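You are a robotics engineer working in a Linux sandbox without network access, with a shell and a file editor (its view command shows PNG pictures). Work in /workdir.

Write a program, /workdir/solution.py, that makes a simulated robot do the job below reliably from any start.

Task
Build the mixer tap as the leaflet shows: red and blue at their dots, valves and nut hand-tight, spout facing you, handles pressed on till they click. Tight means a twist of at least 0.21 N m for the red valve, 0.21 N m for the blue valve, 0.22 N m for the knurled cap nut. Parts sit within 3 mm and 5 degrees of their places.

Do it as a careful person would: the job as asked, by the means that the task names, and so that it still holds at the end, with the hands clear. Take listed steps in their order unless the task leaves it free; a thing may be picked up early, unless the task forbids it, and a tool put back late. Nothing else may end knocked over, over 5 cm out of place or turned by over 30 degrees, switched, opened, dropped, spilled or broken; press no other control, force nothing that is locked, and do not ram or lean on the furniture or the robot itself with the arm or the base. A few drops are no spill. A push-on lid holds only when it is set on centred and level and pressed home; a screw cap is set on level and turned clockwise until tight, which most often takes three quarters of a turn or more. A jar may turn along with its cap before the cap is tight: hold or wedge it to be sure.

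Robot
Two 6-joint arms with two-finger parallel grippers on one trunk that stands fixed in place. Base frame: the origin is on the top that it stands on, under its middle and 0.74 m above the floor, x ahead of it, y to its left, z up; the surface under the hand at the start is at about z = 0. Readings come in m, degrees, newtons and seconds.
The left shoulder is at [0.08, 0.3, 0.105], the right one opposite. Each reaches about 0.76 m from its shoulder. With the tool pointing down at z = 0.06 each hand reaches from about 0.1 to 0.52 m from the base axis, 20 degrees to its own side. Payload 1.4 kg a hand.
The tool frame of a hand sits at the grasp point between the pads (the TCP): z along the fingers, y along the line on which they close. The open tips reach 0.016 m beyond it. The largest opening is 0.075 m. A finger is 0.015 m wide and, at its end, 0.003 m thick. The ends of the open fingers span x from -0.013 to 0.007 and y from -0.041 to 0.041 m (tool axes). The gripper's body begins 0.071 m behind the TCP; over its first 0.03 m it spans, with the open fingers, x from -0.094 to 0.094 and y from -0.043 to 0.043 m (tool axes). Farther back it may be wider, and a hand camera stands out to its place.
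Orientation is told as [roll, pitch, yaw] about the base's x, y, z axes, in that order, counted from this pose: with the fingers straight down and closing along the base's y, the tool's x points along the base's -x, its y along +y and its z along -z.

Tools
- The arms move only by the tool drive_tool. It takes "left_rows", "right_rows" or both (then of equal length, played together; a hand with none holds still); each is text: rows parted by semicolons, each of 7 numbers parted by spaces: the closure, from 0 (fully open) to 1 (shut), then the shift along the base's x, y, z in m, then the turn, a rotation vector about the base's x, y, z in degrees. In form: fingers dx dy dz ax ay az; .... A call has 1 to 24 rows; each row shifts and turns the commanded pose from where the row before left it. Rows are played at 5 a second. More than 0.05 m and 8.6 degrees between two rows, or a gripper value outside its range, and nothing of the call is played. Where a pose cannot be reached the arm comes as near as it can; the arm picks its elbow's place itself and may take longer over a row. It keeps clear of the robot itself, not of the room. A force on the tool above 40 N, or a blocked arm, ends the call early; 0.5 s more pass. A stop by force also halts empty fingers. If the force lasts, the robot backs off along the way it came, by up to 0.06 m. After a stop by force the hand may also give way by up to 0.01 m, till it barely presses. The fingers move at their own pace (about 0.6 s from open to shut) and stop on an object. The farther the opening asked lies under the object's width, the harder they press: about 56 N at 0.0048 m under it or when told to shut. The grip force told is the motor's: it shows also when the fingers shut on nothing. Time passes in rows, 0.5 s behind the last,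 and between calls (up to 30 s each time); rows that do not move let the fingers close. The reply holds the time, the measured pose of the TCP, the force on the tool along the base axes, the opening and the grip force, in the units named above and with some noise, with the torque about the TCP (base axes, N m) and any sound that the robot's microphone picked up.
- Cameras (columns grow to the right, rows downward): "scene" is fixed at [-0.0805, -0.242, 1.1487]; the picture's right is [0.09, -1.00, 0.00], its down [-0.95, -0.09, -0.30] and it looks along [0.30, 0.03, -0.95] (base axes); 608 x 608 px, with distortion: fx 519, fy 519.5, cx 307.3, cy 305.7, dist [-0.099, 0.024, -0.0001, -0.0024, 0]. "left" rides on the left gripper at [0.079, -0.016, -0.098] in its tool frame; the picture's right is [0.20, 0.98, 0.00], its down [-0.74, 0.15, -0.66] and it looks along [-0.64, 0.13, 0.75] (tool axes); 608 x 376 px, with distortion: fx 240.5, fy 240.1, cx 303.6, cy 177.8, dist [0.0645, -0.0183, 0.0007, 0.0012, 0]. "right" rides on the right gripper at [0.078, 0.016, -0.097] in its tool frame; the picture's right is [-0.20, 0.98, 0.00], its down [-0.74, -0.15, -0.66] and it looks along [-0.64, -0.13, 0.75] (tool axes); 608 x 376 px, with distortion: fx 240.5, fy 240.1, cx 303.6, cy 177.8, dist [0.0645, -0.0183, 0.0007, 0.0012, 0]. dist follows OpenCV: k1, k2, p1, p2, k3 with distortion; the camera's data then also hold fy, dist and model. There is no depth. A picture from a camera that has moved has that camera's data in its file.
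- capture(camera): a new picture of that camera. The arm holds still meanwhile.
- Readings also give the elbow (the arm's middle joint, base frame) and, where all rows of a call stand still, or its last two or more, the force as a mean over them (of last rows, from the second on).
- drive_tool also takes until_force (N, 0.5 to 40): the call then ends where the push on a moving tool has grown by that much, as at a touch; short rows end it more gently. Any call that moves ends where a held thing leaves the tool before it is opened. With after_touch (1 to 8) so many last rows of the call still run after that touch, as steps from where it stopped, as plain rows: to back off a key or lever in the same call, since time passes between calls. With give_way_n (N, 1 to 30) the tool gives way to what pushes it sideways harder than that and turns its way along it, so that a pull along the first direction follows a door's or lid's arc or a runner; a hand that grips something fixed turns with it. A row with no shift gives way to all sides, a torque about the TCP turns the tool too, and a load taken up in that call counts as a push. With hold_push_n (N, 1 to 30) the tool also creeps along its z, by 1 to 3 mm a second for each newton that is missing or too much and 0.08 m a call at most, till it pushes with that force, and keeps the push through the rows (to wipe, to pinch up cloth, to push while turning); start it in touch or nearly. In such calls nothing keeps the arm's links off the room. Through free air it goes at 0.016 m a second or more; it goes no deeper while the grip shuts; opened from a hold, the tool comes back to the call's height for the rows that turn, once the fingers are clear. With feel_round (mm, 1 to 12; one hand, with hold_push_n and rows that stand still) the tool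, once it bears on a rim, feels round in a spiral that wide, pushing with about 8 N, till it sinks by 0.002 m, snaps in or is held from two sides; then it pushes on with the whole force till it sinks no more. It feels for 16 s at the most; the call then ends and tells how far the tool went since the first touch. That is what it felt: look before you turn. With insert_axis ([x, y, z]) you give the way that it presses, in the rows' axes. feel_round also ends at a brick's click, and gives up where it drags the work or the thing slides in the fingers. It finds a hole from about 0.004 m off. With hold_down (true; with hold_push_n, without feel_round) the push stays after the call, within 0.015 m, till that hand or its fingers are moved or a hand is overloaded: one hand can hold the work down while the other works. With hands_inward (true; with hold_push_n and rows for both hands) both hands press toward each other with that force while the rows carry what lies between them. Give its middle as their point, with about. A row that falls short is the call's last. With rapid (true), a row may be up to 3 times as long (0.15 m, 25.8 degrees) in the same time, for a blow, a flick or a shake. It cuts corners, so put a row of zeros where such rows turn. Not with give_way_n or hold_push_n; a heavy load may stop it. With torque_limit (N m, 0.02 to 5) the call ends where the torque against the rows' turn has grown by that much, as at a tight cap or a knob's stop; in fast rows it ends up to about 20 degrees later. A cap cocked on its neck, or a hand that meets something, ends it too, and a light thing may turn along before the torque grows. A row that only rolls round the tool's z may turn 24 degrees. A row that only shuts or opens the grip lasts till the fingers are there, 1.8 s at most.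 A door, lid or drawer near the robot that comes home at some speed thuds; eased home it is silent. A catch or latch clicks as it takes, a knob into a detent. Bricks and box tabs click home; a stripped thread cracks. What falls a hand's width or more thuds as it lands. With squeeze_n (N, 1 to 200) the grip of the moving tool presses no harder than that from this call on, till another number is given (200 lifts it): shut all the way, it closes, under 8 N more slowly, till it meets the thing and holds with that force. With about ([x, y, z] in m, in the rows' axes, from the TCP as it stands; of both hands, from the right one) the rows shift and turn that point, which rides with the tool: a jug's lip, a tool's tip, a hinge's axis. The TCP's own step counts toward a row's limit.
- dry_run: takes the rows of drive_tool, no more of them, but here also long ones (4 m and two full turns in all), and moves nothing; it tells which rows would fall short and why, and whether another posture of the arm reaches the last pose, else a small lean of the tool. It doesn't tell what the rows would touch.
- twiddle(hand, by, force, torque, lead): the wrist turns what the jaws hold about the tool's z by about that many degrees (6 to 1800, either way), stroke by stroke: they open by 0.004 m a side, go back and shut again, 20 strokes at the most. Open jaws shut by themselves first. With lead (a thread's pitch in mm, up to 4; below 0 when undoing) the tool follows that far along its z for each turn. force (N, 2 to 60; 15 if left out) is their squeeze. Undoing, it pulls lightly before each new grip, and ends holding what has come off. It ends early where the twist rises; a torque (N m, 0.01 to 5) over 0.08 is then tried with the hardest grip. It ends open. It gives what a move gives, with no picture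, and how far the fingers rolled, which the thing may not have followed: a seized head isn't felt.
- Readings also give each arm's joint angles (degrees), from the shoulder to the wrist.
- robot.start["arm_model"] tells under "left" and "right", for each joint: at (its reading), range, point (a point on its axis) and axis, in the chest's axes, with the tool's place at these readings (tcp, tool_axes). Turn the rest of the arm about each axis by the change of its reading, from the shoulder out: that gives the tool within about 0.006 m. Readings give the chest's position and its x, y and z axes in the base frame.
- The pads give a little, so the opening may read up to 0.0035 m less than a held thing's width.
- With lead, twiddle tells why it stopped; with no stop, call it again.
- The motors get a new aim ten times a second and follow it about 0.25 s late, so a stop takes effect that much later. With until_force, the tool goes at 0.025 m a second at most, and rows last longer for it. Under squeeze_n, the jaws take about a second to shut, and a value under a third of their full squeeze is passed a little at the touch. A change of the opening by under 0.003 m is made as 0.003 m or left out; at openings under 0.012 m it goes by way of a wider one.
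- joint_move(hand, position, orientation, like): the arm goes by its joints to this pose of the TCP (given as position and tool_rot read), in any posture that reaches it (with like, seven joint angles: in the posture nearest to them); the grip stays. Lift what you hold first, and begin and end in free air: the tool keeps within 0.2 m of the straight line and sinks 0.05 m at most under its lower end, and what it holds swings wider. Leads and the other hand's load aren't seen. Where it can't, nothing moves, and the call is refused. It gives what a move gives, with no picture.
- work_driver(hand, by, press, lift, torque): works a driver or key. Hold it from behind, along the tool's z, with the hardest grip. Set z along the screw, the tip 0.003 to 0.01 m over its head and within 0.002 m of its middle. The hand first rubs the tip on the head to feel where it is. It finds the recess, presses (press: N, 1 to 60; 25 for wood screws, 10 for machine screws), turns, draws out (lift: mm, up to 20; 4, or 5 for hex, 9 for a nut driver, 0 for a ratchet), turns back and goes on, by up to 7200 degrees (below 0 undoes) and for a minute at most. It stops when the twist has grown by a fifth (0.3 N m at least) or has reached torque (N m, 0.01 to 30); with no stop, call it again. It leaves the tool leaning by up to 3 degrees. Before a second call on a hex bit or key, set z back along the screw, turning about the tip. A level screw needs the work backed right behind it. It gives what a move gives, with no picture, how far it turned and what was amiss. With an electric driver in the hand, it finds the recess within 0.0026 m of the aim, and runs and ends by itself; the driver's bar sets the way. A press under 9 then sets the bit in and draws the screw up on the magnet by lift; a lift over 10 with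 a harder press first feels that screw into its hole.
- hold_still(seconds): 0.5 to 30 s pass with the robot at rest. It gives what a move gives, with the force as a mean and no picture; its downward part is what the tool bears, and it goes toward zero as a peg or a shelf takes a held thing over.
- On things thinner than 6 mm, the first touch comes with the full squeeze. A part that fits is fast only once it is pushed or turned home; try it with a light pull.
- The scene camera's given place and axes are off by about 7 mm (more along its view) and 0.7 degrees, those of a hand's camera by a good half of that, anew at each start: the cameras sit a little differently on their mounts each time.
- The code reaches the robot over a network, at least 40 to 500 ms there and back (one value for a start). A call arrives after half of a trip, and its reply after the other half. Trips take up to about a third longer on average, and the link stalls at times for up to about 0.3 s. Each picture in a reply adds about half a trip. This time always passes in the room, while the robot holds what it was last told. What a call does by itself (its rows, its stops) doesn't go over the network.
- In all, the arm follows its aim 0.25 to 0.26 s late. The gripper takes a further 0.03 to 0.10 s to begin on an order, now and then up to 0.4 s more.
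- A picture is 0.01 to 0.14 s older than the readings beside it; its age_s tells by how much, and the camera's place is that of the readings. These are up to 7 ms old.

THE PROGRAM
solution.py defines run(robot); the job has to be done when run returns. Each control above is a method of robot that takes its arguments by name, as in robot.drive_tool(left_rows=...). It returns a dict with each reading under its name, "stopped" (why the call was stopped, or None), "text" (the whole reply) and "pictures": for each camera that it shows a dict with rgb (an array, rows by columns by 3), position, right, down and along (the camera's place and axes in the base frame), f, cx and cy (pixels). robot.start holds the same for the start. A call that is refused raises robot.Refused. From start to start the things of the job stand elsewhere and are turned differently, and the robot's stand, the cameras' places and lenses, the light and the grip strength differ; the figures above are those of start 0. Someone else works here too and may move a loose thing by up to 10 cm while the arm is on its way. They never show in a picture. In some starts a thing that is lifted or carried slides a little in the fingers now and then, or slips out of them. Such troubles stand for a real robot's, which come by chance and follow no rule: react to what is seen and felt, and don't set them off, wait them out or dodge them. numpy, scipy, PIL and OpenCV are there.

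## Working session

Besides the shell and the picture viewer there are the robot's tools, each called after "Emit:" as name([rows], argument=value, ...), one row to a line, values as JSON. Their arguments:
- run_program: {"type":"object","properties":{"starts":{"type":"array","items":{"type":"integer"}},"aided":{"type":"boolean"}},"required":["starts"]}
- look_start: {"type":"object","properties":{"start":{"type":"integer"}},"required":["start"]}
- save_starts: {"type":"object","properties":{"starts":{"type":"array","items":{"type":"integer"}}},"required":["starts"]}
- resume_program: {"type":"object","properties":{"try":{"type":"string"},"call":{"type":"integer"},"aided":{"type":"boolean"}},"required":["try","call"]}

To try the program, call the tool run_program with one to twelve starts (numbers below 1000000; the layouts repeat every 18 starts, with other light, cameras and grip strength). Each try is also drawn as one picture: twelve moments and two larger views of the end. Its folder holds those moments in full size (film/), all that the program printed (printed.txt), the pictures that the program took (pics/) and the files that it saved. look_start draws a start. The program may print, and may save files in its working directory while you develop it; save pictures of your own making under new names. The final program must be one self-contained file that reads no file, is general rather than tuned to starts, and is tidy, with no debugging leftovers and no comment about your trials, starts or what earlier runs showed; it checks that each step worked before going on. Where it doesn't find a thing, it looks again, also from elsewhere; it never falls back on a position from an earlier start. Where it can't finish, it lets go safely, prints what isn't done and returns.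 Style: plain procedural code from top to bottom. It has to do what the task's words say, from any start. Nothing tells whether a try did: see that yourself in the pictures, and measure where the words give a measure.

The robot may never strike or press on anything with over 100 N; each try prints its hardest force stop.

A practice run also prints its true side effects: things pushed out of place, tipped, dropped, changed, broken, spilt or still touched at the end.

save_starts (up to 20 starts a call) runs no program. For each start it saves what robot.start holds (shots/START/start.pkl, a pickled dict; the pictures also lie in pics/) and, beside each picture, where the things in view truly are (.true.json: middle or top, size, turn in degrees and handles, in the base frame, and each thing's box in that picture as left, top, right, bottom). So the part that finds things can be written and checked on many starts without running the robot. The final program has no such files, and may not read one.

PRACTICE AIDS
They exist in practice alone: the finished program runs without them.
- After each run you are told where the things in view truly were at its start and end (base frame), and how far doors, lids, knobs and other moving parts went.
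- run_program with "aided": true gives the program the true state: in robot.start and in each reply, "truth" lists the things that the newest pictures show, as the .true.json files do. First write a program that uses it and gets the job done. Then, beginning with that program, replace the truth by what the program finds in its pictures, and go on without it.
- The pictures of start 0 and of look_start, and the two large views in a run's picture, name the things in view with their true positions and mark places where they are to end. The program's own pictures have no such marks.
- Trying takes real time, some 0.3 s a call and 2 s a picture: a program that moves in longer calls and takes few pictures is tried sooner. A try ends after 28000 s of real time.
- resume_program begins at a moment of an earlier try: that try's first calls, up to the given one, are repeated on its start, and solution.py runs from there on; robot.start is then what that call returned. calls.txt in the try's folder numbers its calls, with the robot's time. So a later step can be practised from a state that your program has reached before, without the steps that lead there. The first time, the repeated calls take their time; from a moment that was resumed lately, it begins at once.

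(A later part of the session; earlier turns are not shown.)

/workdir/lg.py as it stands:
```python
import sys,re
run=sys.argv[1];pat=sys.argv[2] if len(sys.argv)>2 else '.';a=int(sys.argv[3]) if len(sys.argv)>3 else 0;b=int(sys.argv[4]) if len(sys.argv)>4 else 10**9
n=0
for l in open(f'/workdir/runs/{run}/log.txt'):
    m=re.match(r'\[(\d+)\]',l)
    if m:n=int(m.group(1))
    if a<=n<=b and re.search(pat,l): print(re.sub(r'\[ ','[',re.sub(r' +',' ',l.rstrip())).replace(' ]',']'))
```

```bash
cd /workdir; cat src/j_run.py src/i_steps.py
```

```text
# ---------------------------------------------------------------- the whole job

def move_aside(plan):
    on_its_head = tilt(plan.item.pose) > 135 and plan.item.kind.height > 6
    take(plan)
    put_down(alike(plan.item.kind, plan.goal))
    if on_its_head and tilt(plan.goal) > 1:
        forget(plan.item)


def find_missing(sorts):
    """Looks the table over again, and from close by where a part was lost, until parts of these kinds are known."""
    for radius, strictness in ((110, 1), (200, 0.8), (300, 0.65)):
        if any(missing(sort) for sort in sorts):
            take_stock(survey(np.zeros(3), 1000, 14) + survey(S.lost_at, radius, 5), strictness)


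def prepare():
    """Moves the parts that can't go straight to their places, or that the growing tap would shield."""
    find_missing(KINDS.values())
    for item in [item for item in S.things if item.kind.name in KINDS]:
        last = max(i for i, job in enumerate(STEPS) if job.kind is item.kind)
        coming = [b for job in STEPS[:last] for b in blocks_of(thing(job.kind, part_pose(job, job.seat)))]
        direct = [plan.cost for plan in easiest(fitting_plans(item, item.pose, STEPS[last], coming))] + [np.inf]
        note("prepare", item.kind.name, direct[0])  #D
        if direct[0] > 9 and item.kind.height > 6:
            plans = moving_plans(item, STEPS[last], coming)
            if plans and plans[0].cost < direct[0] + 2:
                move_aside(plans[0])


def next_plan(job):
    """The best way to take a part for the step, and whether it brings the part to its place.

    Where there is none, the fingers may brush what is next to the part.
    """
    items = known(job.kind.name)
    for slack in (0, 4, 9):
        S.slack = slack
        direct = [plan for item in items for plan in easiest(fitting_plans(item, item.pose, job))]
        easy = any(plan.cost < 12 for plan in direct)
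        moves = [] if easy else [plan for item in items for plan in moving_plans(item, job)[:1]]
        if direct + moves:
            plan = min(direct + moves, key=lambda plan: plan.cost + 2 * (plan in moves))
            return plan, plan in direct
    doubt(items[0])
    forget(items[0])
    raise Failed("the %s can't be taken where it is" % job.kind.name)


def fetch(job):
    """Gets a part for the step into the hand, in a grasp that can bring it to its place."""
    for _ in range(4):
        find_missing(KINDS.values())
        if not known(job.kind.name):
            S.lost_at, S.in_vain = job.site, []
            raise Failed("the %s was not found" % job.kind.name)
        plan, direct = next_plan(job)
        if direct:
            return take(plan)
        move_aside(plan)
    raise Failed("the %s could not be turned the right way" % job.kind.name)


def fitted_by(job):
    return next((item for item in S.things if item.fitted is job), None)


def fit_part(job):
    """Does one step of the leaflet, or what is left of it."""
    if not fitted_by(job) and missing(job.kind) and length((S.lost_at - job.site)[:2]) < 15:
        S.things.append(thing(job.kind, part_pose(job, job.rest), job))
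        check_seat(job, fitted_by(job))
    if not fitted_by(job):
        fetch(job)
        insert(job)
        if job.pinch:
            centre_ring(job, fitted_by(job))
        check_seat(job, fitted_by(job))
    item = fitted_by(job)
    item.pose = part_pose(job, job.rest, yaw_of(item.pose))
    if job.kind.name.endswith(("valve", "nut")):
        screw_down(job, item)
    if job is SPOUT_STEP:
        aim_spout(job, item, 4)
    if job is NUT_STEP:
        keep_spout_aimed()
    if job.kind.name.endswith("handle"):
        press_home(job, item)
    item.pose = part_pose(job, job.seat, yaw_of(item.pose))


def keep_spout_aimed():
    """Swivels the spout back if it has been turned, and then makes sure that the nut is still tight."""
    for _ in range(3):
        if not aim_spout(SPOUT_STEP, fitted_by(SPOUT_STEP), 2.5):
            return
        screw_down(NUT_STEP, fitted_by(NUT_STEP))


def persist(action, *arguments):
    """Does something, and when it goes wrong frees the hand and tries again."""
    S.tried = []
    for tries in range(10):
        try:
            if tries:
                free_hand()
            return action(*arguments)
        except (Failed, ValueError, IndexError) as problem:
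            print("Trouble:", problem)
            note("TROUBLE", problem, traceback.format_exc() if not isinstance(problem, Failed) else "")  #D
    raise Failed("it went wrong too often")


def get_ready():
    """Finds the tap, learns the arm's errors and finds the parts."""
    views = calibrate() + survey(np.zeros(3), 1000, 14)
    checkpoint("cal")  #D
    take_stock(views, 1)
    S.unknown = 0
    checkpoint("det")  #D


def begin(robot):
    S.robot, S.closure, S.held, S.lost_at, S.things, S.clutter = robot, 0.0, None, np.zeros(3), [], []
    S.unknown, S.leaflet, S.table_tone = 85, leaflet_blocks(shift([190, 0, 0]), 330), 0
    S.first_views, S.first_places, S.first_busy, S.in_vain, S.slack = [], [], 0, [], 0
    S.foot_guess, S.errors, S.chance = origin(ARM_FOOT), np.zeros(24), np.random.default_rng(0)
    take_reading(robot.start)


def park():
    """Leaves the hand empty, open and high over the table."""
    free_hand()
    set_opening(75)
    travel(HIGH_POSTURES[1] + [S.q[0], 0, 0, 0, 0, 0])


def run(robot):
    begin(robot)
    left = list(STEPS)
    try:
        raise_hands()
        persist(get_ready)
        persist(prepare)
        while left:
            persist(fit_part, left[0])
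            left.pop(0)
        persist(keep_spout_aimed)
        print("The tap is built.")
    except Failed as problem:
        print("Not done, since %s: %s." % (problem, ", ".join(job.kind.name for job in left) or "aiming the spout"))
    try:
        persist(park)
    except Failed:
        print("The hand could not be brought clear.")


# ---------------------------------------------------------------- putting parts on the tap

def step(name, site, seat, entry, clear, stop, rest=None, pinch=False):
    """Heights of a part's foot: at its seat, where it meets its pin, over the pin's tip, and where it is let go.

    rest is where it then lies, if it has to be screwed or pressed to its seat.
    A ring that has only a low edge to guide it is centred by a pinch.
    """
    return Record(kind=KINDS[name], site=np.array([*site, 0.0]), seat=seat, entry=entry, clear=clear, stop=stop,
                  rest=rest or seat, pinch=pinch)


POST = (0, 0)
STEPS = (
    [step("washer", at, SOCKET_TOP, BOSS_TOP, BOSS_TOP, SOCKET_TOP, pinch=True) for at in SOCKETS.values()]
    + [step(colour + " valve", at, 70.2, BOSS_TOP, BOSS_TOP, 74.3, 75) for colour, at in SOCKETS.items()]
    + [step("shroud", at, 62.6, 87, 132, 62.6) for at in SOCKETS.values()]
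    + [step("small ring", at, 109.5, 132, 132, 118) for at in SOCKETS.values()]
    + [step("large ring", POST, 62.6, POST_TOP, STUD_TOP, 72), step("spout", POST, 66.7, POST_TOP, STUD_TOP, 66.7),
       step("large ring", POST, 115.3, STUD_TOP, STUD_TOP, 118, pinch=True),
       step("nut", POST, 118.5, STUD_TOP, STUD_TOP, 127, 127)]
    + [step(colour + " handle", at, 113.7, 132, 132, 120, 115) for colour, at in SOCKETS.items()])
SPOUT_STEP, NUT_STEP = STEPS[9], STEPS[11]
SPOUT_YAWS = 180 + np.array([0, -15, 15, -30, 30, -45, 45, -60, 60])


def part_pose(job, height, yaw=180):
    return shift(job.site + height * UP) @ spin(2, yaw)


def goal_poses(job):
    return part_pose(job, job.stop, SPOUT_YAWS if job.kind.symmetry == 1 else np.arange(0, 360, 10))


def hover_height(job):
    return job.clear + 12 - job.stop


def assembly(without=None):
    """The outline of the tap with the parts that are on it."""
    parts = [item for item in S.things if item.fitted and item is not without]
    forms = [(TAP, np.eye(4))] + [(item.kind.form, item.pose) for item in parts]
    return Record(edges=np.concatenate([moved_lines(form.edges, pose) for form, pose in forms]),
                  sides=np.concatenate([moved_lines(form.sides, pose) for form, pose in forms]),
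                  solids=np.concatenate([moved_solids(form.solids, pose) for form, pose in forms]))


def locate_tap(view, job, item):
    """Where the tap seems to be from here, by the arm's readings; the item may hide some of it."""
    form, hiding = assembly(item), moved_solids(item.kind.form.solids, item.pose)
    pose, _ = best_pose(view, form, shift(grid(*[np.arange(-6, 6.1)] * 2, (-3, 0, 3))), hiding)
    found = fit([view], form, pose, [1.5, 1.5, 1.5, 3, 3, 2], shift(job.site + job.entry * UP), hiding, np.eye(4))
    note("tap", found.match, found.count, found.x)  #D
    keep(view, "tap", [("tap", found.pose)])  #D
    return found.pose if found.match > 0.4 and found.count > 40 else np.eye(4)


def sight(job, afresh=False):
    """Looks at the held part and the tap; returns where the tap seems to be."""
    view = look()
    S.held.pose = view.tool @ S.hold
    tap = locate_tap(view, job, S.held)
    measure_hold(view, moved_solids(assembly(S.held).solids, tap), afresh)
    assist(view, tap)  #D
    return tap


def held_pose(tap):
    """The held part's pose in the tap's frame."""
    return inverse(tap) @ tool() @ S.hold


def line_up(job, tap, height, yaw, offset, across, tries):
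    """Holds the part upright with its foot at this height over its place."""
    settle(tap @ shift(offset) @ part_pose(job, height, yaw) @ inverse(S.hold), origin(S.hold), across, 2, tries)


def best_aim(ray, stops):
    """How far aside to aim a part that has stopped at these points, counted from the mouth of its place.

    What the camera tells of a held part is least sure along its ray.
    """
    noise = np.random.default_rng(0).normal(size=(2000, 4))
    errors = np.resize([0.8, 0.8, 0.8, 2.4], (2000, 1)) * noise[:, :3] + 2.2 * noise[:, 3:] * ray

    def chances(aims):
        return np.exp(-0.5 * (length((aims[:, None] - errors)[..., :2]) / 1.1) ** 2)

    if not stops:
        return np.zeros(3)
    odds = np.prod(1 - 0.8 * chances(np.array(stops)), axis=0)
    odds *= 0.05 + np.exp(-0.5 * ((np.mean(stops, axis=0)[2] + 1 - errors[:, 2]) / 1.6) ** 2)
    aims = grid(*[np.arange(-5, 5.1, 0.5)] * 2, [0])
    return aims[np.argmax(chances(aims) @ odds)]


def peck(job, tap, leeway):
    """Lowers the held part; tells whether it got into its place, and where it first stopped, counted from the mouth."""
    thin, inside = job.kind.height < 6, max(job.entry - 6, job.stop + 1.5)
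    lag = lower(held_pose(tap)[2, 3] - max(inside - 2.5, job.stop - 1.5), 5)
    stop = origin(held_pose(tap)) - job.site - job.entry * UP
    note("pecked", stop, "inside", inside - job.entry)  #D
    if held_pose(tap)[2, 3] < inside + leeway:
        if lag < 4 or not thin:
            lag += lower(held_pose(tap)[2, 3] - job.stop - 5, 7 - max(lag, 0), 8)
            lag += lower(held_pose(tap)[2, 3] - job.stop + 3 * (not thin), 5 if thin else 6)
        tap = sight(job)
        note("inserted", origin(held_pose(tap)) - job.site, tilt(held_pose(tap)), "lag", lag)  #D
        if held_pose(tap)[2, 3] < max(job.entry - 4, job.stop + 4):
            if thin and lag > 3:
                nudge((lag - 1) * UP)
            return True, stop
    nudge((max(job.entry + 4 - held_pose(tap)[2, 3], 4) + max(lag, 5)) * UP)
    return False, stop


def insert(job):
    """Lowers the held part onto its pin or into its hole, and tries a little aside where it meets the edge.

    A washer that is held by its wall is let go just above its seat, since a finger is in its hole.
    """
    place = placing_pose(goal_poses(job), hover_height(job))
    yaw = yaw_of(place @ S.hold)
    travel(joints_for(lifted(place, hover_height(job))))
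    tap = sight(job, True)
    line_up(job, tap, job.clear + 6, yaw, np.zeros(3), 1.5, 2)
    ray = unit(origin(tool() @ S.hold) - origin(tool() @ CAMERA_MOUNT))
    stops = []
    while len(stops) < 12:
        offset = best_aim(ray, stops)
        if job.clear > job.entry:
            line_up(job, tap, job.entry + 5, yaw, offset, 1.5, 2)
        tap = sight(job, len(stops) % 3 == 2)
        line_up(job, tap, job.entry + (2 if S.grip.aside else 3), yaw, offset, 0.6, 6)
        note("peck", offset[0], offset[1], origin(held_pose(tap)) - job.site - job.entry * UP)  #D
        went_in, stop = (True, None) if S.grip.aside else peck(job, tap, min(0.7 * len(stops), 1.4) * job.pinch)
        if went_in:
            S.held.fitted = job
            let_go(max(job.clear + FINGER_TIP + 10 - tool()[2, 3], 20))
            return
        stops.append(stop)
    raise Failed("the %s did not go into its place" % job.kind.name)


def centre_ring(job, item):
    """Pinches a ring lightly across its last grip, so that it drops over the edge that it may hang on."""
    width = job.kind.grips[0].width
    grip = grip_at(job.kind.height / 2, width, 4)
    across = azimuth(-tool()[:3, 0]) + np.array([90, -90, 75, -75, 105, -105, 60, -60])
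    poses = np.concatenate([part_pose(job, job.seat, across) @ grasp(grip, lean) for lean in range(-20, 31, 5)])
    costs = place_costs(poses, 22, width + 4, nearby(obstacles(item), job.site))
    costs += np.resize(abs(wrap(2 * (across - across[0]))) / 30, len(poses))
    note("pinch", costs.min(), joints_for(poses[costs.argmin()]))  #D
    if np.isfinite(costs.min()):
        set_opening(width + 12)
        travel(joints_for(lifted(poses[costs.argmin()], 22)))
        settle(locate_tap(look(), job, item) @ poses[costs.argmin()], FINGER_TIP * UP, 0.7, 1, 7)
        set_opening(0, squeeze_n=5)
        note("pinched", S.opening)  #D
        set_opening(width + 12)
        withdraw(25)


def likely_seats(job, yaw):
    """Groups of poses in which a part may lie on its place: at any height, askew, leaning on its pin or swivelled."""
    seats = [part_pose(job, z, yaw) for z in np.arange(job.seat - 3, job.clear + 3, 1.0)]
    if job.pinch:
        seats += [part_pose(job, job.seat + rise, heading) @ shift([off, 0, 0]) @ spin(1, slope)
                  for heading in range(0, 360, 30)
                  for off, slope, rise in ((3, 6, 2), (4.5, 12, 1.5), (5, 18, 1), (7, 25, 0))]
    elif job.kind.height < 6:
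        hole, outer = job.kind.radii[[0, -1]]
        for heading, slope in grid(range(0, 360, 15), (50, 62, 74)):
            cos, sin = np.cos(np.radians(slope)), np.sin(np.radians(slope))
            foot = shift([hole - 0.6 + outer * cos, 0, outer * sin])
            seats.append(part_pose(job, job.seat, heading) @ foot @ spin(1, slope))
    if job.kind.symmetry == 1:
        seats += [part_pose(job, job.seat, yaw + swivel) for swivel in (-50, -25, 25, 50)]
    turns = spin(2, np.arange(-14, 14.1, 1.5) if job.kind.symmetry else [0])
    return [((shift(grid(*[(-1, 0, 1)] * 2, [0])) @ seat)[:, None] @ turns).reshape(-1, 4, 4) for seat in seats]


def measure_fitted(job, item):
    """Measures how a part sits on the tap; returns where the tap seems to be and how well the part shows."""
    view, sort = look(), job.kind
    tap = locate_tap(view, job, item)
    hiding = moved_solids(assembly(item).solids, tap)
    poses = [best_pose(view, sort.form, tap @ seats, hiding) for seats in likely_seats(job, yaw_of(item.pose))]
    pose = max(poses, key=lambda best: best[1] - 0.08 * (tilt(inverse(tap) @ best[0]) > 1))[0]
    lean = 1 if sort.symmetry == 1 else 4
    found = fit([view], sort.form, pose, [lean, lean, 3, 0.7, 0.7, 1.5], None, hiding, None, (2, 1.5, 1.5))
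    item.pose = inverse(tap) @ scored(view, sort, found, hiding).pose
    note("fitted", sort.name, found.score, found.match, found.share, origin(item.pose) - job.site - job.seat * UP, "tilt", tilt(item.pose), "yaw", yaw_of(item.pose))  #D
    keep(view, "fitted", [(sort.name, found.pose)])  #D
    truth_of(item)  #D
    return tap, found.score


def look_from(place, points):
    """Brings the camera as near to a place as it can get with these points in its picture."""
    q = lookouts()
    seen, _, eyes = in_sight(q, points)
    travel(q[np.argmin(length(origin(eyes) - place) + 600 * (1 - seen.mean(1)) + 0.1 * abs(q - S.q).max(1))])


def check_seat(job, item):
    """Makes sure, from a second side if need be, that a part lies level and low enough on its place."""
    least, across, slope = (0.5, 2.4, 5) if job.kind.name == "washer" else (0.25, 3.5, 7)
    for side in (None, (-110, 0, 240), (-60, 90, 240)):
        if side:
            look_from(job.site + side, job.site + grid((-30, 30), (-30, 30), (job.seat, job.clear)))
        _, score = measure_fitted(job, item)
        off = origin(item.pose) - job.site - job.rest * UP
        if score > least and length(off[:2]) < across and off[2] < 5 and tilt(item.pose) < slope:
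            return
    item.fitted = None
    if score < 0.25:
        forget(item)
        S.lost_at = job.site - [20, 0, 0]
    raise Failed("the %s does not sit in its place" % job.kind.name)


# ---------------------------------------------------------------- screwing, swivelling and pressing

TIGHT = 0.45  # N m as the motors tell it: the twist that is asked for, and the joints' friction on top
TUBE_GRIP = grip_at(62, 15, 7, shift([92, 0, 0]))


def plan_strokes(job, item):
    """The pose of the hand, on the part, from which it can turn it farthest, and that angle."""
    grip, best = job.kind.grips[0], None
    headings = bearing(job.site) + np.arange(90, -106, -5)
    blocks = nearby(obstacles(item), job.site)
    for lean in (0, 5, 10, 15, 20, 26, 32, 40):
        poses = part_pose(job, (job.seat + job.stop) / 2, headings) @ grasp(grip, lean)
        good = np.isfinite(pose_costs(poses, 6, grip.width + 12, blocks)) & (abs(joints_for(poses)[:, 5]) < 106)
        for usable, run_of in itertools.groupby(range(len(good)), good.__getitem__):
            places = list(run_of)
            if usable and len(places) > 7 and (best is None or len(places) - 0.4 * lean > best[0]):
                best = len(places) - 0.4 * lean, poses[places[0]], 5.0 * (len(places) - 4)
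    if best is None:
        raise Failed("there is no room to turn the %s" % job.kind.name)
    return best[1:]


def turn(centre, angle, step, **options):
    """Turns the hand about an upright axis; counterclockwise from above."""
    angles = np.linspace(0, angle, int(abs(angle) / step) + 2)
    path = joints_for(shift(centre) @ spin(2, angles) @ shift(-centre) @ tool())
    return play(path[:np.argmax(np.r_[np.isnan(path).any(1), True])], **options)


def turned_from(pose):
    """How far the hand has turned clockwise from a pose."""
    return (yaw_of(pose @ inverse(tool())) + 60) % 360 - 60


def stroke_down(centre, stroke):
    """Turns the gripped part clockwise, by small steps once it resists; tells whether it got tight."""
    start, twists = tool(), [0.0]
    if turn(centre, -stroke, 6, torque_limit=0.25):
        return False
    while turned_from(start) < stroke and len(twists) < stroke / 2 and S.opening > 5:
        turn(centre, -3, 4)
        twists.append(S.reading["right_moment"][2])
        if min(twists[-2:]) > TIGHT:
            note("twists", twists[-12:])  #D
            return True
    note("twists", len(twists), max(twists))  #D
    return False


def screw_down(job, item):
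    """Turns a part clockwise, stroke by stroke, until it is tight."""
    start, stroke = plan_strokes(job, item)
    grip = job.kind.grips[0]
    width, rise = grip.width, job.kind.height - grip.point[2] + grip.reach + 10
    note("strokes", stroke, 180 - tilt(start), joints_for(start))  #D
    set_opening(width + 12)
    travel(joints_for(raised(start, rise)))
    for _ in range(int(3200 / stroke)):
        centre = carry(locate_tap(look(), job, item), job.site + start[2, 3] * UP)
        tap = shift(centre - job.site - start[2, 3] * UP)
        if length(settle(tap @ start, np.zeros(3), 1, 1, 4)) > 5:
            raise Failed("the fingers did not get round the %s" % job.kind.name)
        set_opening(0, squeeze_n=200)
        if abs(S.opening - width) > 4:
            raise Failed("the %s was not gripped" % job.kind.name)
        nudge(-1.5 * UP)
        tight = stroke_down(centre, stroke)
        note("stroke", turned_from(tap @ start), tight, S.opening, S.reading["right_moment"], origin(inverse(tap) @ tool()) - job.site)  #D
        set_opening(width + 12)
        if tight:
            withdraw(rise)
            item.pose = part_pose(job, job.seat)
            return
        turn(centre, turned_from(tap @ start), 7.5)
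    raise Failed("the %s did not get tight" % job.kind.name)


def swivel(job, item, tap):
    """Takes the spout by its tube and turns it toward the robot."""
    goal = part_pose(job, job.seat)
    holds = np.array([grasp(TUBE_GRIP, lean, heading) for heading in (0, 180) for lean in range(-30, 41, 10)])
    blocks = nearby(obstacles(item), job.site) + blocks_of(item)[:1]
    costs = sum(place_costs(pose @ holds, 30, 30, blocks) for pose in (item.pose, goal))
    if not np.isfinite(costs.min()):
        raise Failed("there is no room to swivel the spout")
    hold = holds[costs.argmin()]
    set_opening(34)
    travel(joints_for(lifted(tap @ item.pose @ hold, 30)))
    settle(tap @ item.pose @ hold, np.zeros(3), 1.5, 1.5, 3)
    set_opening(0, squeeze_n=20)
    turn(carry(tap, job.site + 100 * UP), wrap(180 - yaw_of(item.pose)), 1.5)
    settle(tap @ goal @ hold, np.zeros(3), 1, 5, 3)
    note("swivelled", S.opening, S.reading["right_force"])  #D
    item.pose = goal
    set_opening(34)
    withdraw(35)


def aim_spout(job, item, slack):
    """Swivels the spout until it faces the robot; tells whether it had to be moved."""
    moved = False
    for tries in range(7):
        pose, aside = item.pose, S.chance.normal(0, 30, 3) * (tries > 0)
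        look_from(carry(pose, [70, 0, 220]) + aside, carry(pose, [(x, 0, z) for x, z in TUBE_PATH] + [(-25, 0, 50)]))
        tap, score = measure_fitted(job, item)
        item.pose = part_pose(job, job.seat, yaw_of(item.pose)) if score > 0.35 else pose
        if score > 0.35:
            if abs(wrap(180 - yaw_of(item.pose))) < slack:
                return moved
            swivel(job, item, tap)
            moved = True
    raise Failed("the spout does not face the robot")


def press_home(job, item):
    """Presses on a handle's cap with the shut fingers until it clicks."""
    blocks = nearby(obstacles(item), job.site)
    top = job.seat + job.kind.height + 2
    holds = np.array([grasp(grip_at(0, 0, 0), lean) for lean in range(10, 41, 5)])
    poses = part_pose(job, top, bearing(job.site)) @ holds
    pose = poses[np.argmax(np.isfinite(pose_costs(poses, 10, 0, blocks)))]
    set_opening(0, squeeze_n=20)
    travel(joints_for(raised(pose, 25)))
    settle(lifted(locate_tap(look(), job, item) @ pose, 4), FINGER_TIP * UP, 1, 2, 3)
    for pushes in range(1, 21):
        went = nudge(-7 * UP, 3.6)
        note("press", carry(tool(), FINGER_TIP * UP) - job.site, S.reading["right_force"], said())  #D
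        clicked = any(sound in S.reading["text"] for sound in ("snap", "click"))
        if clicked or not went or S.reading["right_force"][2] > 36:
            break
    nudge(7 * pushes * went * UP)
    withdraw(40)
    set_opening(50)
    if not clicked:
        raise Failed("the %s did not click" % job.kind.name)
```

```bash
cd /workdir; python lg.py 038_start232 '.' 775 835 | cut -c1-240; ls runs/038_start232; ls runs/038_start232/film; cat x3.py
```

```text
[775] tap 0.69 595 [-0.01 -0.02 -0.13 -0.6 0.71 -0.]
[775] fitted large ring 0.95 1.0 1.0 [0.02 0.45 -0.06] tilt 1.67 yaw -19.74
[775] TRUE [0. 0. 117.] est-true [-0.04 0.45 0.24] tilt 2 yaw -107.0
[775] checkpoint s11
[775] === STEP 11 nut
[776] dry run right hand would fall short: row 15 (row 15: the arm would meet the robot's body; short by 0.005 m and 0.0 degrees; no clear posture reaches the last
[777] dry run right hand would fall short: row 14, 15 (row 14: the arm would meet the robot's body; short by 0.036 m and 0.0 degrees; no clear posture reaches the l
[778] dry run right hand would fall short: row 13, 14, 15 (row 13: the arm would meet the robot's body; short by 0.009 m and 1.0 degrees; no clear posture reaches t
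[779] dry run right hand would fall short: row 14, 15 (row 14: the arm would meet the robot's body; short by 0.031 m and 0.0 degrees; no clear posture reaches the l
[780] dry run right hand would fall short: row 14, 15 (row 14: the arm would meet the robot's body; short by 0.024 m and 0.0 degrees; no clear posture reaches the l
[781] take nut lean -25 cost 7.52 [0. 0. 10.] 35 5.5 5.5 slack 0 [-22.85 0.72 139.97 62.95 79.15 24.78]
[784] inspect nut 0.63 0.63 0.85 1.0 [0.01 -0.05 0.02 -1.57 -0.01 -1.4]
[785] settle [-0.75 1.02 1.29] [-1.2, 0.7, -0.3]
[786] inspect nut 0.64 0.64 0.86 1.0 [-0. -0. 0.01 0.43 0.1 -0.9]
[787] settle [0.09 -0.45 -0.07] [-0.8, 1.3, 0.8]
[788] settle [-0.37 0.03 2.53] [1.5, -0.2, 4.5]
[789] settle [-0.08 0.54 2.15] [1.3, -2.4, 5.9]
[790] settle [0.04 0.05 2.05] [3.5, -2.6, 11.4]
[791] settle [0.04 0.23 1.84] [3.3, -4.0, 10.6]
[792] settle [0.04 0.23 1.84] [2.9, -2.5, 11.0]
[793] settle [0.5 0.21 1.64] [3.8, -4.0, 13.0]
[794] gripped 33.5 51.1 [-0.04 -0.52 11.05]
[797] hold nut 0.6 0.66 0.0 [-0.47 0.51 0.11 -0.61 -0.32 -0.67] 33.5 bank -0.48
[800] tap 0.79 413 [0.32 -0.03 -0.11 0.65 -0.33 0.29]
[800] hold nut 0.62 0.83 0.0 [-0.03 -0.79 0.01 -0.28 0.11 0.67] 33.5 bank -0.51
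[800] HELD est-true [-0.11 0.16 -2.5] along ray 2.5 tilt 1.2 true 1
[801] settle [-0.37 -0. -0.62] [0.4, -0.1, -1.0]
[802] tap 0.77 384 [0.34 -0.24 -0.14 0.29 -0.65 0.53]
[802] hold nut 0.63 0.79 0 [1.66 -1.23 -0.37 -0.16 -0.45 0.34] 33.5 bank 1.18
[802] HELD est-true [0.11 0.88 -3.16] along ray 3.2 tilt 1.7 true 0
[803] settle [1.16 -1.55 -0.12] [-0.5, -0.1, -0.3]
[804] settle [-0.86 -0.99 -1.16] [-0.7, -0.9, -1.0]
[805] settle [0.82 0.13 -0.06] [-0.7, -0.5, -1.3]
[806] settle [0.88 1.14 -0.05] [0.5, 0.2, -1.3]
[807] settle [-0.07 -0.56 -0.36] [-0.1, -0.3, -1.1]
[807] peck 0.0 0.0 [-0.07 -0.57 2.64]
[808] lower 3.0 0.5 [0.3, 0.9, 0.1]
[809] lower 6.0 5.0 [0.1, 0.3, 1.8]
[810] lower 8.44 4.9 [0.6, 0.5, 0.7]
[811] lower 10.98 4.98 [0.4, 0.4, 3.0]
[811] pecked [-0.29 -0.77 -2.34] inside -1.5
[812] lower 3.0 0.14 [-0.1, 0.9, 2.2]
[813] lower 6.0 0.3 [-0.6, 0.5, 4.4]
[814] lower 9.0 0.25 [-1.1, 0.4, 3.9]
[815] tap 0.77 358 [0.53 0.05 -0.12 0.18 -0.32 -0.25]
[815] hold nut 0.66 0.85 0 [1.21 0.02 -0.25 0.01 -0.25 0.51] 33.3 bank 2.42
[815] HELD est-true [-0.43 1.12 -3.37] along ray 3.5 tilt 2.8 true 3
[815] inserted [2.09 -1.73 127.65] 2.79 lag 14.75
[819] tap 0.77 374 [0.34 -0.07 -0.04 0.04 -0.23 0.08]
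[819] fitted nut 0.37 0.67 0.99 [0.77 -1.67 0.37] tilt 1.86 yaw -160.37
[819] TRUE [51. -16. 11.] est-true [-49.88 14.32 118.86] tilt 180 yaw 78.0
[819] strokes 135.0 10.0 [36.41 18.12 78.36 80.99 80. -73.31]
[822] tap 0.8 406 [0.56 -0.63 -0.13 -0.08 -0.95 -0.53]
[823] settle [-0.55 -0.28 3.87] [-0.7, 0.6, 0.7]
[824] settle [-0.08 0.39 -1.79] [0.4, 0.0, 0.0]
[825] settle [0.11 -0.1 -1.58] [-2.7, -2.0, -2.2]
[826] TROUBLE the nut was not gripped
[829] strokes 135.0 10.0 [36.41 18.12 78.36 80.99 80. -73.31]
[832] tap 0.79 406 [0.55 -0.68 -0.06 0.71 -0.43 -0.37]
[833] settle [-0.78 0.49 0.65] [0.1, 0.2, 0.9]
[834] TROUBLE the nut was not gripped
calls.pkl
calls.txt
cp_cal.pkl
cp_det.pkl
cp_prep.pkl
cp_s1.pkl
cp_s10.pkl
cp_s11.pkl
cp_s2.pkl
cp_s3.pkl
cp_s4.pkl
cp_s5.pkl
cp_s6.pkl
cp_s7.pkl
cp_s8.pkl
cp_s9.pkl
film
film.png
kept.pkl
log.txt
pics
printed.txt
solution.py
00_0s.png
01_40s.png
02_81s.png
03_151s.png
04_211s.png
05_298s.png
06_470s.png
07_654s.png
08_848s.png
09_996s.png
10_1164s.png
11_1339s.png
exec(open('off.py').read())
run=sys.argv[1];restore(run,'det');C=calls(run);K=[k for k in pickle.load(open(f'runs/{run}/kept.pkl','rb')) if k['call'] in eval(sys.argv[2]) and k['tag']!='tap']
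ims=[]
for k in K:
    v=kept_view(run,k,C);name,P=k['items'][0];ims.append(overlay(v,[(KINDS[name].form,P,None)],carry(P,KINDS[name].middle),90,2))
mont(ims,4,'v/a.png',[str(k['call']) for k in K])
```

```bash
cd /workdir; cat src/h_handle.py src/b_move.py
```

```text
# ---------------------------------------------------------------- taking and putting down

def settle(pose, point, across, up, tries):
    """Glides to a pose again and again until a point of the tool is about this near its place; returns what is left."""
    for slack in 1 + 0.3 * np.arange(tries):
        went = glide(pose)
        off = carry(tool(), point) - carry(pose, point)
        note("  settle", off, S.reading["right_force"])  #D
        check_hold()
        if length(off) > 3 and (not went or length(np.array(S.reading["right_force"])) > 18):
            nudge(off)
            raise Failed("the hand met something")
        if length(off[:2]) < across * slack**0.5 and abs(off[2]) < up * slack:
            break
    return off


def lower(depth, give, step=3.0):
    """Lowers the hand by this much, unless it lags by more than give; returns how far it lags."""
    def height():
        return carry(tool(), FINGER_TIP * UP)[2]

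    top, asked = height(), 0.0
    while top - height() < depth - 0.6 and asked - (top - height()) < give:
        way = min(step, depth - (top - height()) + 0.8)
        nudge(-way * UP, 4.1)
        asked += way
        note("  lower", asked, top - height(), S.reading["right_force"])  #D
        check_hold()
    return asked - (top - height())


def forget(item):
    S.lost_at = carry(item.pose, item.kind.middle)
    S.things = [other for other in S.things if other is not item]


def doubt(item):
    S.in_vain.append((item.kind.name, carry(item.pose, item.kind.middle)))


def inspect(item, first):
    """Measures a loose thing from where the hand is, unless it is hidden; fails if it is not there."""
    view, sort, hiding = look(), item.kind, screens(item)
    pivot, starts = shift(carry(item.pose, sort.middle)), [item.pose]
    if first:
        starts = [shift(near) @ pivot @ spin(2, yaw) @ inverse(pivot) @ item.pose
                  for near in grid((-4, 4), (-4, 4), [0]) for yaw in ((0, -8, 8) if sort.symmetry else [0])]
    lean, up = (3, 1.2) if tilt(item.pose) > 2 else (0.3, 0.4 if sort.form is SHROUD else 1.2)
    across = 2.5 if first else 1.5
    found = fit([view], sort.form, likeliest(view, sort, starts, hiding), [lean, lean, 8, across, across, up],
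                pivot, hiding, item.pose, (3, 2, 1.5, 1.5))
    scored(view, sort, found, hiding)
    note("inspect", sort.name, found.score, found.edges, found.match, found.share, found.x)  #D
    keep(view, "inspect", [(sort.name, found.pose)])  #D
    if found.share < 0.3:
        return
    if found.score < min(0.2, 0.55 * item.score) and found.edges < (0.5 if first else 0.3):
        doubt(item)
        forget(item)
        raise Failed("the %s is no longer where it was" % sort.name)
    item.pose = found.pose


def check_hold():
    """Fails if the held part has left the fingers, or if they now hold it at another place."""
    item = S.held
    if item and S.opening < 2.5:
        item.pose, S.held = tool() @ S.hold, None
        forget(item)
        raise Failed("the %s slipped out of the fingers" % item.kind.name)
    if item and abs(S.opening - S.grip_opening) > 3:
        raise Failed("the %s slid in the fingers" % item.kind.name)


def grip_frame(view):
    """A frame in the held part, between the pads, with y across them and z away from the camera."""
    point = carry(S.hold, S.grip.point)
    ray = point - origin(true_mount(S.errors))
    return view.tool @ shift(point) @ spin(1, azimuth(ray[[2, 0]]))


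def fit_hold(view, hiding, slide, swing, bank, reach):
    """Fits the held part, supposing that it has slid down, swung and banked by so much since the last look."""
    sort = S.held.kind
    wobble, deep = 5 if sort.height < 6 else 1.5, sort.form in (SHROUD, SPOUT) and reach > 2
    spread = np.array([wobble, 8, wobble, 3, 0.4, 3 if deep else 1.5])
    last, pivot = lifted(view.tool @ S.hold, -slide), grip_frame(view)
    start = pivot @ motion([0, swing, bank, 0, 0, 0]) @ inverse(pivot) @ last
    if sort.symmetry:
        start, _ = best_pose(view, sort.form, start @ spin(2, np.arange(-16, 16.1, 0.5)), hiding)
    depths = np.linspace(-1.5, 1.5, 11) if deep else np.linspace(-0.5, 0.5, 3)
    slips = pivot @ shift(grid(np.arange(-reach, reach + 0.1, 0.75), (-0.6, 0, 0.6), reach * depths))
    start, _ = best_pose(view, sort.form, slips @ inverse(pivot) @ start, hiding)
    found = scored(view, sort, fit([view], sort.form, start, spread, pivot, hiding, last, (2.5, 2, 1.5, 1.5)), hiding)
    edge_on = sort.height < 6 and abs(found.pose[:3, 2] @ pivot[:3, 2]) < 0.14
    found.worth = 2 * found.evidence - 3 * length(found.x / spread) - 0.6 * slide - 99 * (edge_on or not found.count)
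    found.slide = slide  #D
    return found


def measure_hold(view, hiding=None, afresh=False):
    """Measures how the part sits between the fingers, with a wider search afresh or where it shows less well."""
    check_hold()
    sort = S.held.kind
    found = fit_hold(view, hiding, 0, 0, 0, 1.5)
    if afresh or found.edges < 0.88 * S.hold_edges:
        banks, slides = grid([0], np.arange(-16, 17, 8), (-15, 15)), grid((6, 12, 18), np.arange(-24, 25, 8), [0])
        slips = np.r_[grid([0], np.arange(-24, 25, 4), [0]), banks if sort.height < 6 else slides]
        found = max([found] + [fit_hold(view, hiding, *slip, 6) for slip in slips], key=lambda found: found.worth)
    S.hold, S.held.pose, S.hold_edges = inverse(view.tool) @ found.pose, found.pose, found.edges
    note("hold", sort.name, found.edges, found.match, found.slide, found.x, S.opening, "bank", np.degrees(S.hold[1, 2]))  #D
    keep(view, "hold", [(sort.name, found.pose)])  #D
    askew = abs(S.hold[1, 2]) > 0.17 or (hiding is not None and found.edges < 0.45 - 0.05 * len(S.tried))
    if found.match < 0.3 or (sort.height < 6 and askew):
        raise Failed("the %s sits badly in the fingers" % sort.name)


def shut_on(item, grip):
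    """Shuts the fingers on a part; the pads bring it to their middle and square it."""
    hold, wide = inverse(tool()) @ item.pose, S.opening
    point, axis = carry(hold, grip.point), (hold @ grip.frame)[:3, 2]
    skew = np.cross(axis, unit(axis * [1, 0, 1])) * (item.kind.height > 6)
    set_opening(0, squeeze_n=item.kind.squeeze)
    note("gripped", S.opening, S.reading["right_gripper_force"], point)  #D
    if not -4 < S.opening - grip.width < 2.5:
        set_opening(wide)
        doubt(item)
        if doubts(item.kind, item.pose) > 1:
            forget(item)
        raise Failed("the fingers did not shut on the %s as they should" % item.kind.name)
    S.hold = motion([*np.degrees(skew), point[0], -grip.aside, point[2]]) @ shift(-point) @ hold
    S.held, S.grip, S.grip_opening, S.hold_edges = item, grip, S.opening, np.inf


def take(plan):
    """Takes a part as planned, after two looks from close by, and lifts it."""
    item = plan.item
    hold = inverse(plan.pick) @ item.pose
    point, blocks = carry(hold, plan.grip.point), blocks_of(item)
    top = max(b[7] for b, gap in zip(blocks, distances(carry(item.pose, plan.grip.point), blocks))
              if gap < 0 or item.kind.symmetry != 1)
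    note("take", item.kind.name, "lean", plan.lean, "cost", plan.cost, plan.grip.point, plan.grip.width, plan.grip.reach, plan.gap, 'slack', S.slack, joints_for(plan.pick))  #D
    S.tried.append(plan.pick)
    set_opening(plan.grip.width + 2 * plan.gap)
    travel(joints_for(lifted(plan.pick, min(top + 38 - plan.pick[2, 3], 70))))
    inspect(item, True)
    settle(lifted(item.pose @ inverse(hold), max(top + 19 - plan.pick[2, 3], 10) if top < 35 else 22), point, 2, 3, 2)
    inspect(item, False)
    settle(lifted(item.pose @ inverse(hold), 5), point, 9, 9, 1)
    if length(settle(item.pose @ inverse(hold), point, 1.2, 0.7, 9)) > 3:
        raise Failed("the fingers did not get round the %s" % item.kind.name)
    if not plan.grip.reach:
        lower(2.5, 4, 2)
    shut_on(item, plan.grip)
    pin = distances(origin(item.pose) * [1, 1, 0], ROOM[3:7]).min() < 0
    withdraw(max(40, (STUD_TOP + 14 - item.pose[2, 3]) * pin))
    measure_hold(look())


def placing_pose(goals, rise):
    """The easiest pose of the tool that brings the part, as it is held, to one of the goals."""
    blocks = nearby(obstacles(), origin(goals[0]))
    for extra in (0, 2, 5, 10, 20):
        places = lifted(goals @ inverse(S.hold), extra)
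        costs = place_costs(places, rise - extra, S.grip.width, blocks) + swivel_costs(S.held.kind, goals)
        if np.isfinite(costs.min()):
            return lifted(places[costs.argmin()], -extra)
    raise Failed("the %s can't be brought to its place as it is held" % S.held.kind.name)


def let_go(rise):
    S.held.pose = tool() @ S.hold
    S.held = None
    set_opening(min(S.opening + 9, 75))
    withdraw(rise)


def put_down(goals):
    """Sets the held part down gently on the table."""
    travel(joints_for(lifted(placing_pose(goals, 40), 40)))
    measure_hold(look())
    settle(lifted(placing_pose(goals, 40), 6), np.zeros(3), 3, 3, 2)
    lower(12, 5)
    let_go(45)


def put_away():
    """Sets the held part down at a free spot by feel, since it may hang lower than was last seen."""
    item, balls = S.held, balls_of(S.held.kind)
    for pitch, spot in itertools.product((0, 25, -25, 50, -50), free_spots(item)):
        hand, blocks = tool() @ spin(1, pitch), nearby(obstacles(), spot)
        points = carry(hand @ S.hold, balls[:, :3])
        underside = np.r_[points.mean(0)[:2], (points[:, 2] - balls[:, 3]).min()]
        hovers = shift(spot + 35 * UP) @ spin(2, np.arange(0, 360, 15)) @ shift(-underside) @ hand
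        costs = place_costs(lifted(hovers, -15), 15, S.grip.width, blocks)
        costs[clearances(lifted(hovers, -35) @ S.hold, balls, blocks[1:]).min(1) < 8] = np.inf
        if np.isfinite(costs.min()) and try_travel(joints_for(hovers[costs.argmin()])):
            lower(45, 8, 4)
            let_go(45)
            forget(item)
        if not S.held:
            return
    raise Failed("there is no place to put the %s down" % item.kind.name)


def free_hand():
    """Gets the hand empty and clear of things."""
    if S.held:
        S.grip_opening = S.opening
        check_hold()
    elif S.closure == 1 and S.opening > 2.5:
        set_opening(S.opening + 10)
    for _ in range(3):
        if arm_room(S.q[None], moving_balls(), obstacles()).min() < (30 if S.held else 15):
            withdraw(35)
    if S.held:
        put_away()


# ---------------------------------------------------------------- room to move

FINGER_TIP = 15.0
FINGER_BACK = [[5.5, 0.1, 14.6], [6.3, 2.5, 14.7], [6.3, 7.5, -12.6], [6.3, 13.9, -28.2], [6.3, 22.6, -48.9],
               [6.3, 26, -56], [6.3, 27, -75]]
FINGER_PAD = [[5.5, 0.1, 14.6], [-4.5, 0, 14.5], [-17.4, 0.1, 0.4], [-32.1, 1.1, -15.7], [-46.8, 2.1, -32.2],
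              [-80, 2, -70]]
FINGER_BALLS = np.array(
    [[x, out, z, r] for z, out, r, xs in (
        (13.5, 1.5, 2, (-4, 0, 4)), (8, 2, 2.5, (-9, -2, 4)), (1, 2.5, 3, (-14, -5, 4)),
        (-9, 3.5, 4.5, (-21, -9, 3)), (-23, 6, 7, (-31, -16, 0)), (-41, 10, 11, (-46, -25, -4)),
        (-60, 12, 14, (-74, -50, -27, -6))) for x in xs])
HAND_BALLS = np.array(
    [[x, y, -88, 20] for x in (-76, -44, -10) for y in (-28, 0, 28)]
    + [[-44, 0, -125, 34], [-44, 0, -166, 46], [20, 12, -110, 8], [50, 16, -110, 8], [84, 16, -107, 20]])
ARM_BALLS = np.array([[0, 0, 0, 55], [60, 0, 60, 50], [150, 0, 60, 45], [245, 0, 60, 50]])
WRIST_BALLS = np.array([[62, 0, -74, 40], [40, 0, -10, 42]])
HIGH_POSTURES = backward(shift([[280, 0, 270], [195, 0, 235], [400, 0, 250]]) @ attitude(0, [35, 24, 42]))


def block(centre, half, top, rounding=0.0, yaw=0.0):
    """An upright obstacle with a rounded rectangle for its footprint."""
    return [centre[0], centre[1], np.cos(np.radians(yaw)), np.sin(np.radians(yaw)),
            half[0] - rounding, half[1] - rounding, rounding, top]


def pillar(centre, radius, top):
    return block(centre, (radius, radius), top, radius)


def distances(points, blocks):
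    """The distance from each point to each obstacle."""
    cx, cy, cos, sin, hx, hy, rounding, top = np.array(blocks, np.float32).T
    points = points.astype(np.float32)
    x, y = points[..., 0, None] - cx, points[..., 1, None] - cy
    a, b = abs(x * cos + y * sin) - hx, abs(y * cos - x * sin) - hy
    side = np.hypot(np.maximum(a, 0), np.maximum(b, 0)) + np.minimum(np.maximum(a, b), 0) - rounding
    above = points[..., 2, None] - top
    return np.hypot(np.maximum(side, 0), np.maximum(above, 0)) + np.minimum(np.maximum(side, above), 0)


def hand_balls(opening):
    fingers = [FINGER_BALLS * [1, side, 1, 1] + [0, side * opening / 2, 0, 0] for side in (1, -1)]
    return np.concatenate(fingers + [HAND_BALLS])


def clearances(poses, balls, blocks):
    """The room between each obstacle and the balls, carried by each pose."""
    poses = np.reshape(poses, (-1, 4, 4))
    pieces = [(distances(carry(poses[i:i + 50], balls[:, :3]), blocks) - balls[:, 3:]).min(1)
              for i in range(0, len(poses), 50)]
    return np.concatenate(pieces + [np.zeros((0, len(blocks)))])


def arm_room(q, balls, blocks):
    """The room between each obstacle and the arm or the hand's balls, at each set of joint angles."""
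    forearm, wrist = arm_foot(S.errors) @ np.array(joint_frames(q + S.errors[:6])[2:4])
    return np.min([clearances(true_tool(q), balls, blocks), clearances(forearm, ARM_BALLS, blocks),
                   clearances(wrist, WRIST_BALLS, blocks)], axis=0)


# ---------------------------------------------------------------- moving

def take_reading(reply):
    S.reading = reply
    pose = shift(np.array(reply["right_position"]) * 1000)
    pose[:3, :3] = Rotation.from_euler("xyz", reply["right_tool_rot"], degrees=True).as_matrix()
    told = np.delete(reply["right_joint angles"], 2)
    finer = backward(inverse(ARM_FOOT) @ pose @ DOWN)
    S.q = finer if np.all(abs(finer - told) < 1) else told
    S.opening = reply["right_opening"] * 1000


def tool():
    return true_tool(S.q)


def row_texts(path, closure):
    poses = forward(np.array(path))
    turns = numbers(poses[1:] @ inverse(poses[:-1]))[:, :3]
    steps = np.diff(origin(poses), axis=0) / 1000
    return ["%.4f %.6f %.6f %.6f %.4f %.4f %.4f" % (closure, *step, *turn) for step, turn in zip(steps, turns)]


def drive(rows, **options):
    """Plays rows and tells whether they went to their end."""
    for i in range(0, len(rows), 24):
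        try:
            take_reading(S.robot.drive_tool(right_rows=";".join(rows[i:i + 24]), **options))
        except S.robot.Refused as refusal:
            raise Failed("a move was refused: %s" % refusal)
        if S.reading["stopped"] or "out of reach" in S.reading["text"]:
            note("stopped", S.reading["stopped"], [l for l in S.reading["text"].split("\n") if "reach" in l])  #D
            return False
    return True


def play(path, **options):
    """Shifts the arm's aim along a path of joint angles."""
    return drive(row_texts(path, S.closure), **options)


def joint_line(a, b, step=28.0):
    ends = forward(np.array([a, b]))
    turn = length(numbers(ends[1] @ inverse(ends[0]))[:3])
    count = int(max(length(origin(ends[1]) - origin(ends[0])) / step, turn / 6.5, abs(b - a).max() / 6.5)) + 1
    while True:
        path = a + (b - a) * np.linspace(0, 1, count + 1)[:, None]
        poses = forward(path)
        turns = length(numbers(poses[1:] @ inverse(poses[:-1]))[:, :3])
        if turns.max() < 8 and length(np.diff(origin(poses), axis=0)).max() < 1.5 * step:
            return path
        count += 1


def route(start, goal, balls, blocks, margin=18.0):
    """A path of joint angles that rises just as far as it must to keep clear of things."""
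    best, best_room = None, -np.inf
    shares = sorted(itertools.product((0, 0.2, 0.45, 1), repeat=2), key=sum)
    for unroll, high, (a, b) in itertools.product((0, 1), HIGH_POSTURES, shares):
        corners = [start] + [q + share * (high - q) * [0, 1, 1, 1, 1, unroll]
                             for q, share in ((start, a), (goal, b)) if share] + [goal]
        fine = np.concatenate([joint_line(p, q, 12) for p, q in zip(corners, corners[1:])])
        room = arm_room(fine, balls, blocks)
        way = np.r_[0, np.cumsum(length(np.diff(origin(forward(fine)), axis=0)))][:, None]
        need = np.minimum(margin, np.minimum(room[0] + 0.2 * way, room[-1] + 0.2 * (way[-1] - way)) - 3)
        if (room - need).min() > best_room:
            best, best_room = corners, (room - need).min()
        if best_room >= 0:
            break
    if best_room < -margin / 2:
        raise Failed("no clear way for the arm")
    return np.concatenate([joint_line(p, q) for p, q in zip(best, best[1:])])


def travel(goal):
    """Goes through free air to these joint angles."""
    for _ in range(2):
        path = route(S.q, goal, moving_balls(), obstacles() + [HEADROOM])
        went = play(np.r_[path, path[-1:]])
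        check_hold()
        if went:
            return
    raise Failed("the arm was stopped on its way")


def try_travel(goal):
    try:
        travel(goal)
    except Failed:
        return False
    return True


def reachable(poses):
    """Asks the robot whether the arm can take these poses, one after the other, without meeting its body."""
    q = joints_for(np.array(poses))
    highs = [np.r_[end[0], HIGH_POSTURES[0][1:]] for end in (S.q, q[0])]
    path = np.r_[np.linspace(S.q, highs[0], 4), np.linspace(*highs, 7)[1:], np.linspace(highs[1], q[0], 5)[1:], q[1:]]
    try:
        text = S.robot.dry_run(right_rows=";".join(row_texts(path, 0.3)))["text"]
    except S.robot.Refused:
        return True
    short = re.search(r"fall short: row ([\d, ]+)", text)
    note("dry run", text[:150]) if short else 0  #D
    return not short or int(re.findall(r"\d+", short[1])[-1]) < len(path) - len(q)


def glide(pose, step=12.0, **options):
    """Goes straight to a pose from where the tool has got to."""
    start = tool()
    way = np.r_[numbers(pose @ inverse(start))[:3], origin(pose) - origin(start)]
    count = int(max(length(way[3:]) / step, length(way[:3]) / 6)) + 1
    moves = np.linspace(0, 1, count + 1)[:, None] * way
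    path = joints_for(shift(origin(start)) @ motion(moves) @ shift(-origin(start)) @ start)
    if np.isnan(path).any():
        raise Failed("a pose is out of reach")
    return play(path, **options)


def lifted(pose, height):
    return shift(height * UP) @ pose


def raised(pose, height):
    """A pose of the tool so much higher, leaning outward where the arm can't reach it otherwise."""
    pivot = shift(origin(pose)) @ spin(2, bearing(origin(pose)))
    poses = lifted(pivot @ spin(1, -np.arange(0, 31, 3)) @ inverse(pivot) @ pose, height)
    return poses[np.argmax(np.minimum(joint_margin(joints_for(poses)), 3))]


def withdraw(height):
    goal = raised(tool(), height)
    for _ in range(2):
        if goal[2, 3] - tool()[2, 3] > 8:
            glide(goal, 10)


def nudge(way, step=12.0, **options):
    """Shifts the arm's aim, whether the tool can follow or not."""
    count = int(length(np.array(way, float)) / step) + 1
    row = "%.4f %.6f %.6f %.6f 0 0 0" % (S.closure, *(arm_foot(S.errors)[:3, :3].T @ way / count / 1000))
    return drive([row] * count, **options)


def set_opening(opening, **options):
    S.closure = float(np.clip(1 - opening / 75, 0, 1))
    play([S.q, S.q], **options)


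def look():
    picture = S.robot.capture(camera="right")["pictures"]["right"]
    view = make_view(picture, S.q, S.opening)
    view.call = S.robot.count  #D
    return view
```

```bash
cd /workdir; export OMP_NUM_THREADS=1 OPENBLAS_NUM_THREADS=1; python x3.py 038_start232 '(800,802,815,819)'; sed -n 812,830p runs/038_start232/calls.txt | cut -c1-330
```

```text
812 1215.7 s drive_tool
813 1216.7 s drive_tool
814 1217.7 s drive_tool
815 1218.0 s capture
816 1219.9 s drive_tool
817 1221.3 s drive_tool
818 1222.6 s drive_tool
819 1222.9 s capture
820 1224.5 s drive_tool
821 1227.8 s drive_tool
822 1228.1 s capture
823 1229.8 s drive_tool
824 1230.8 s drive_tool
825 1231.8 s drive_tool
826 1233.1 s drive_tool
827 1234.3 s drive_tool
828 1235.9 s drive_tool
829 1237.7 s drive_tool
830 1239.0 s drive_tool
```

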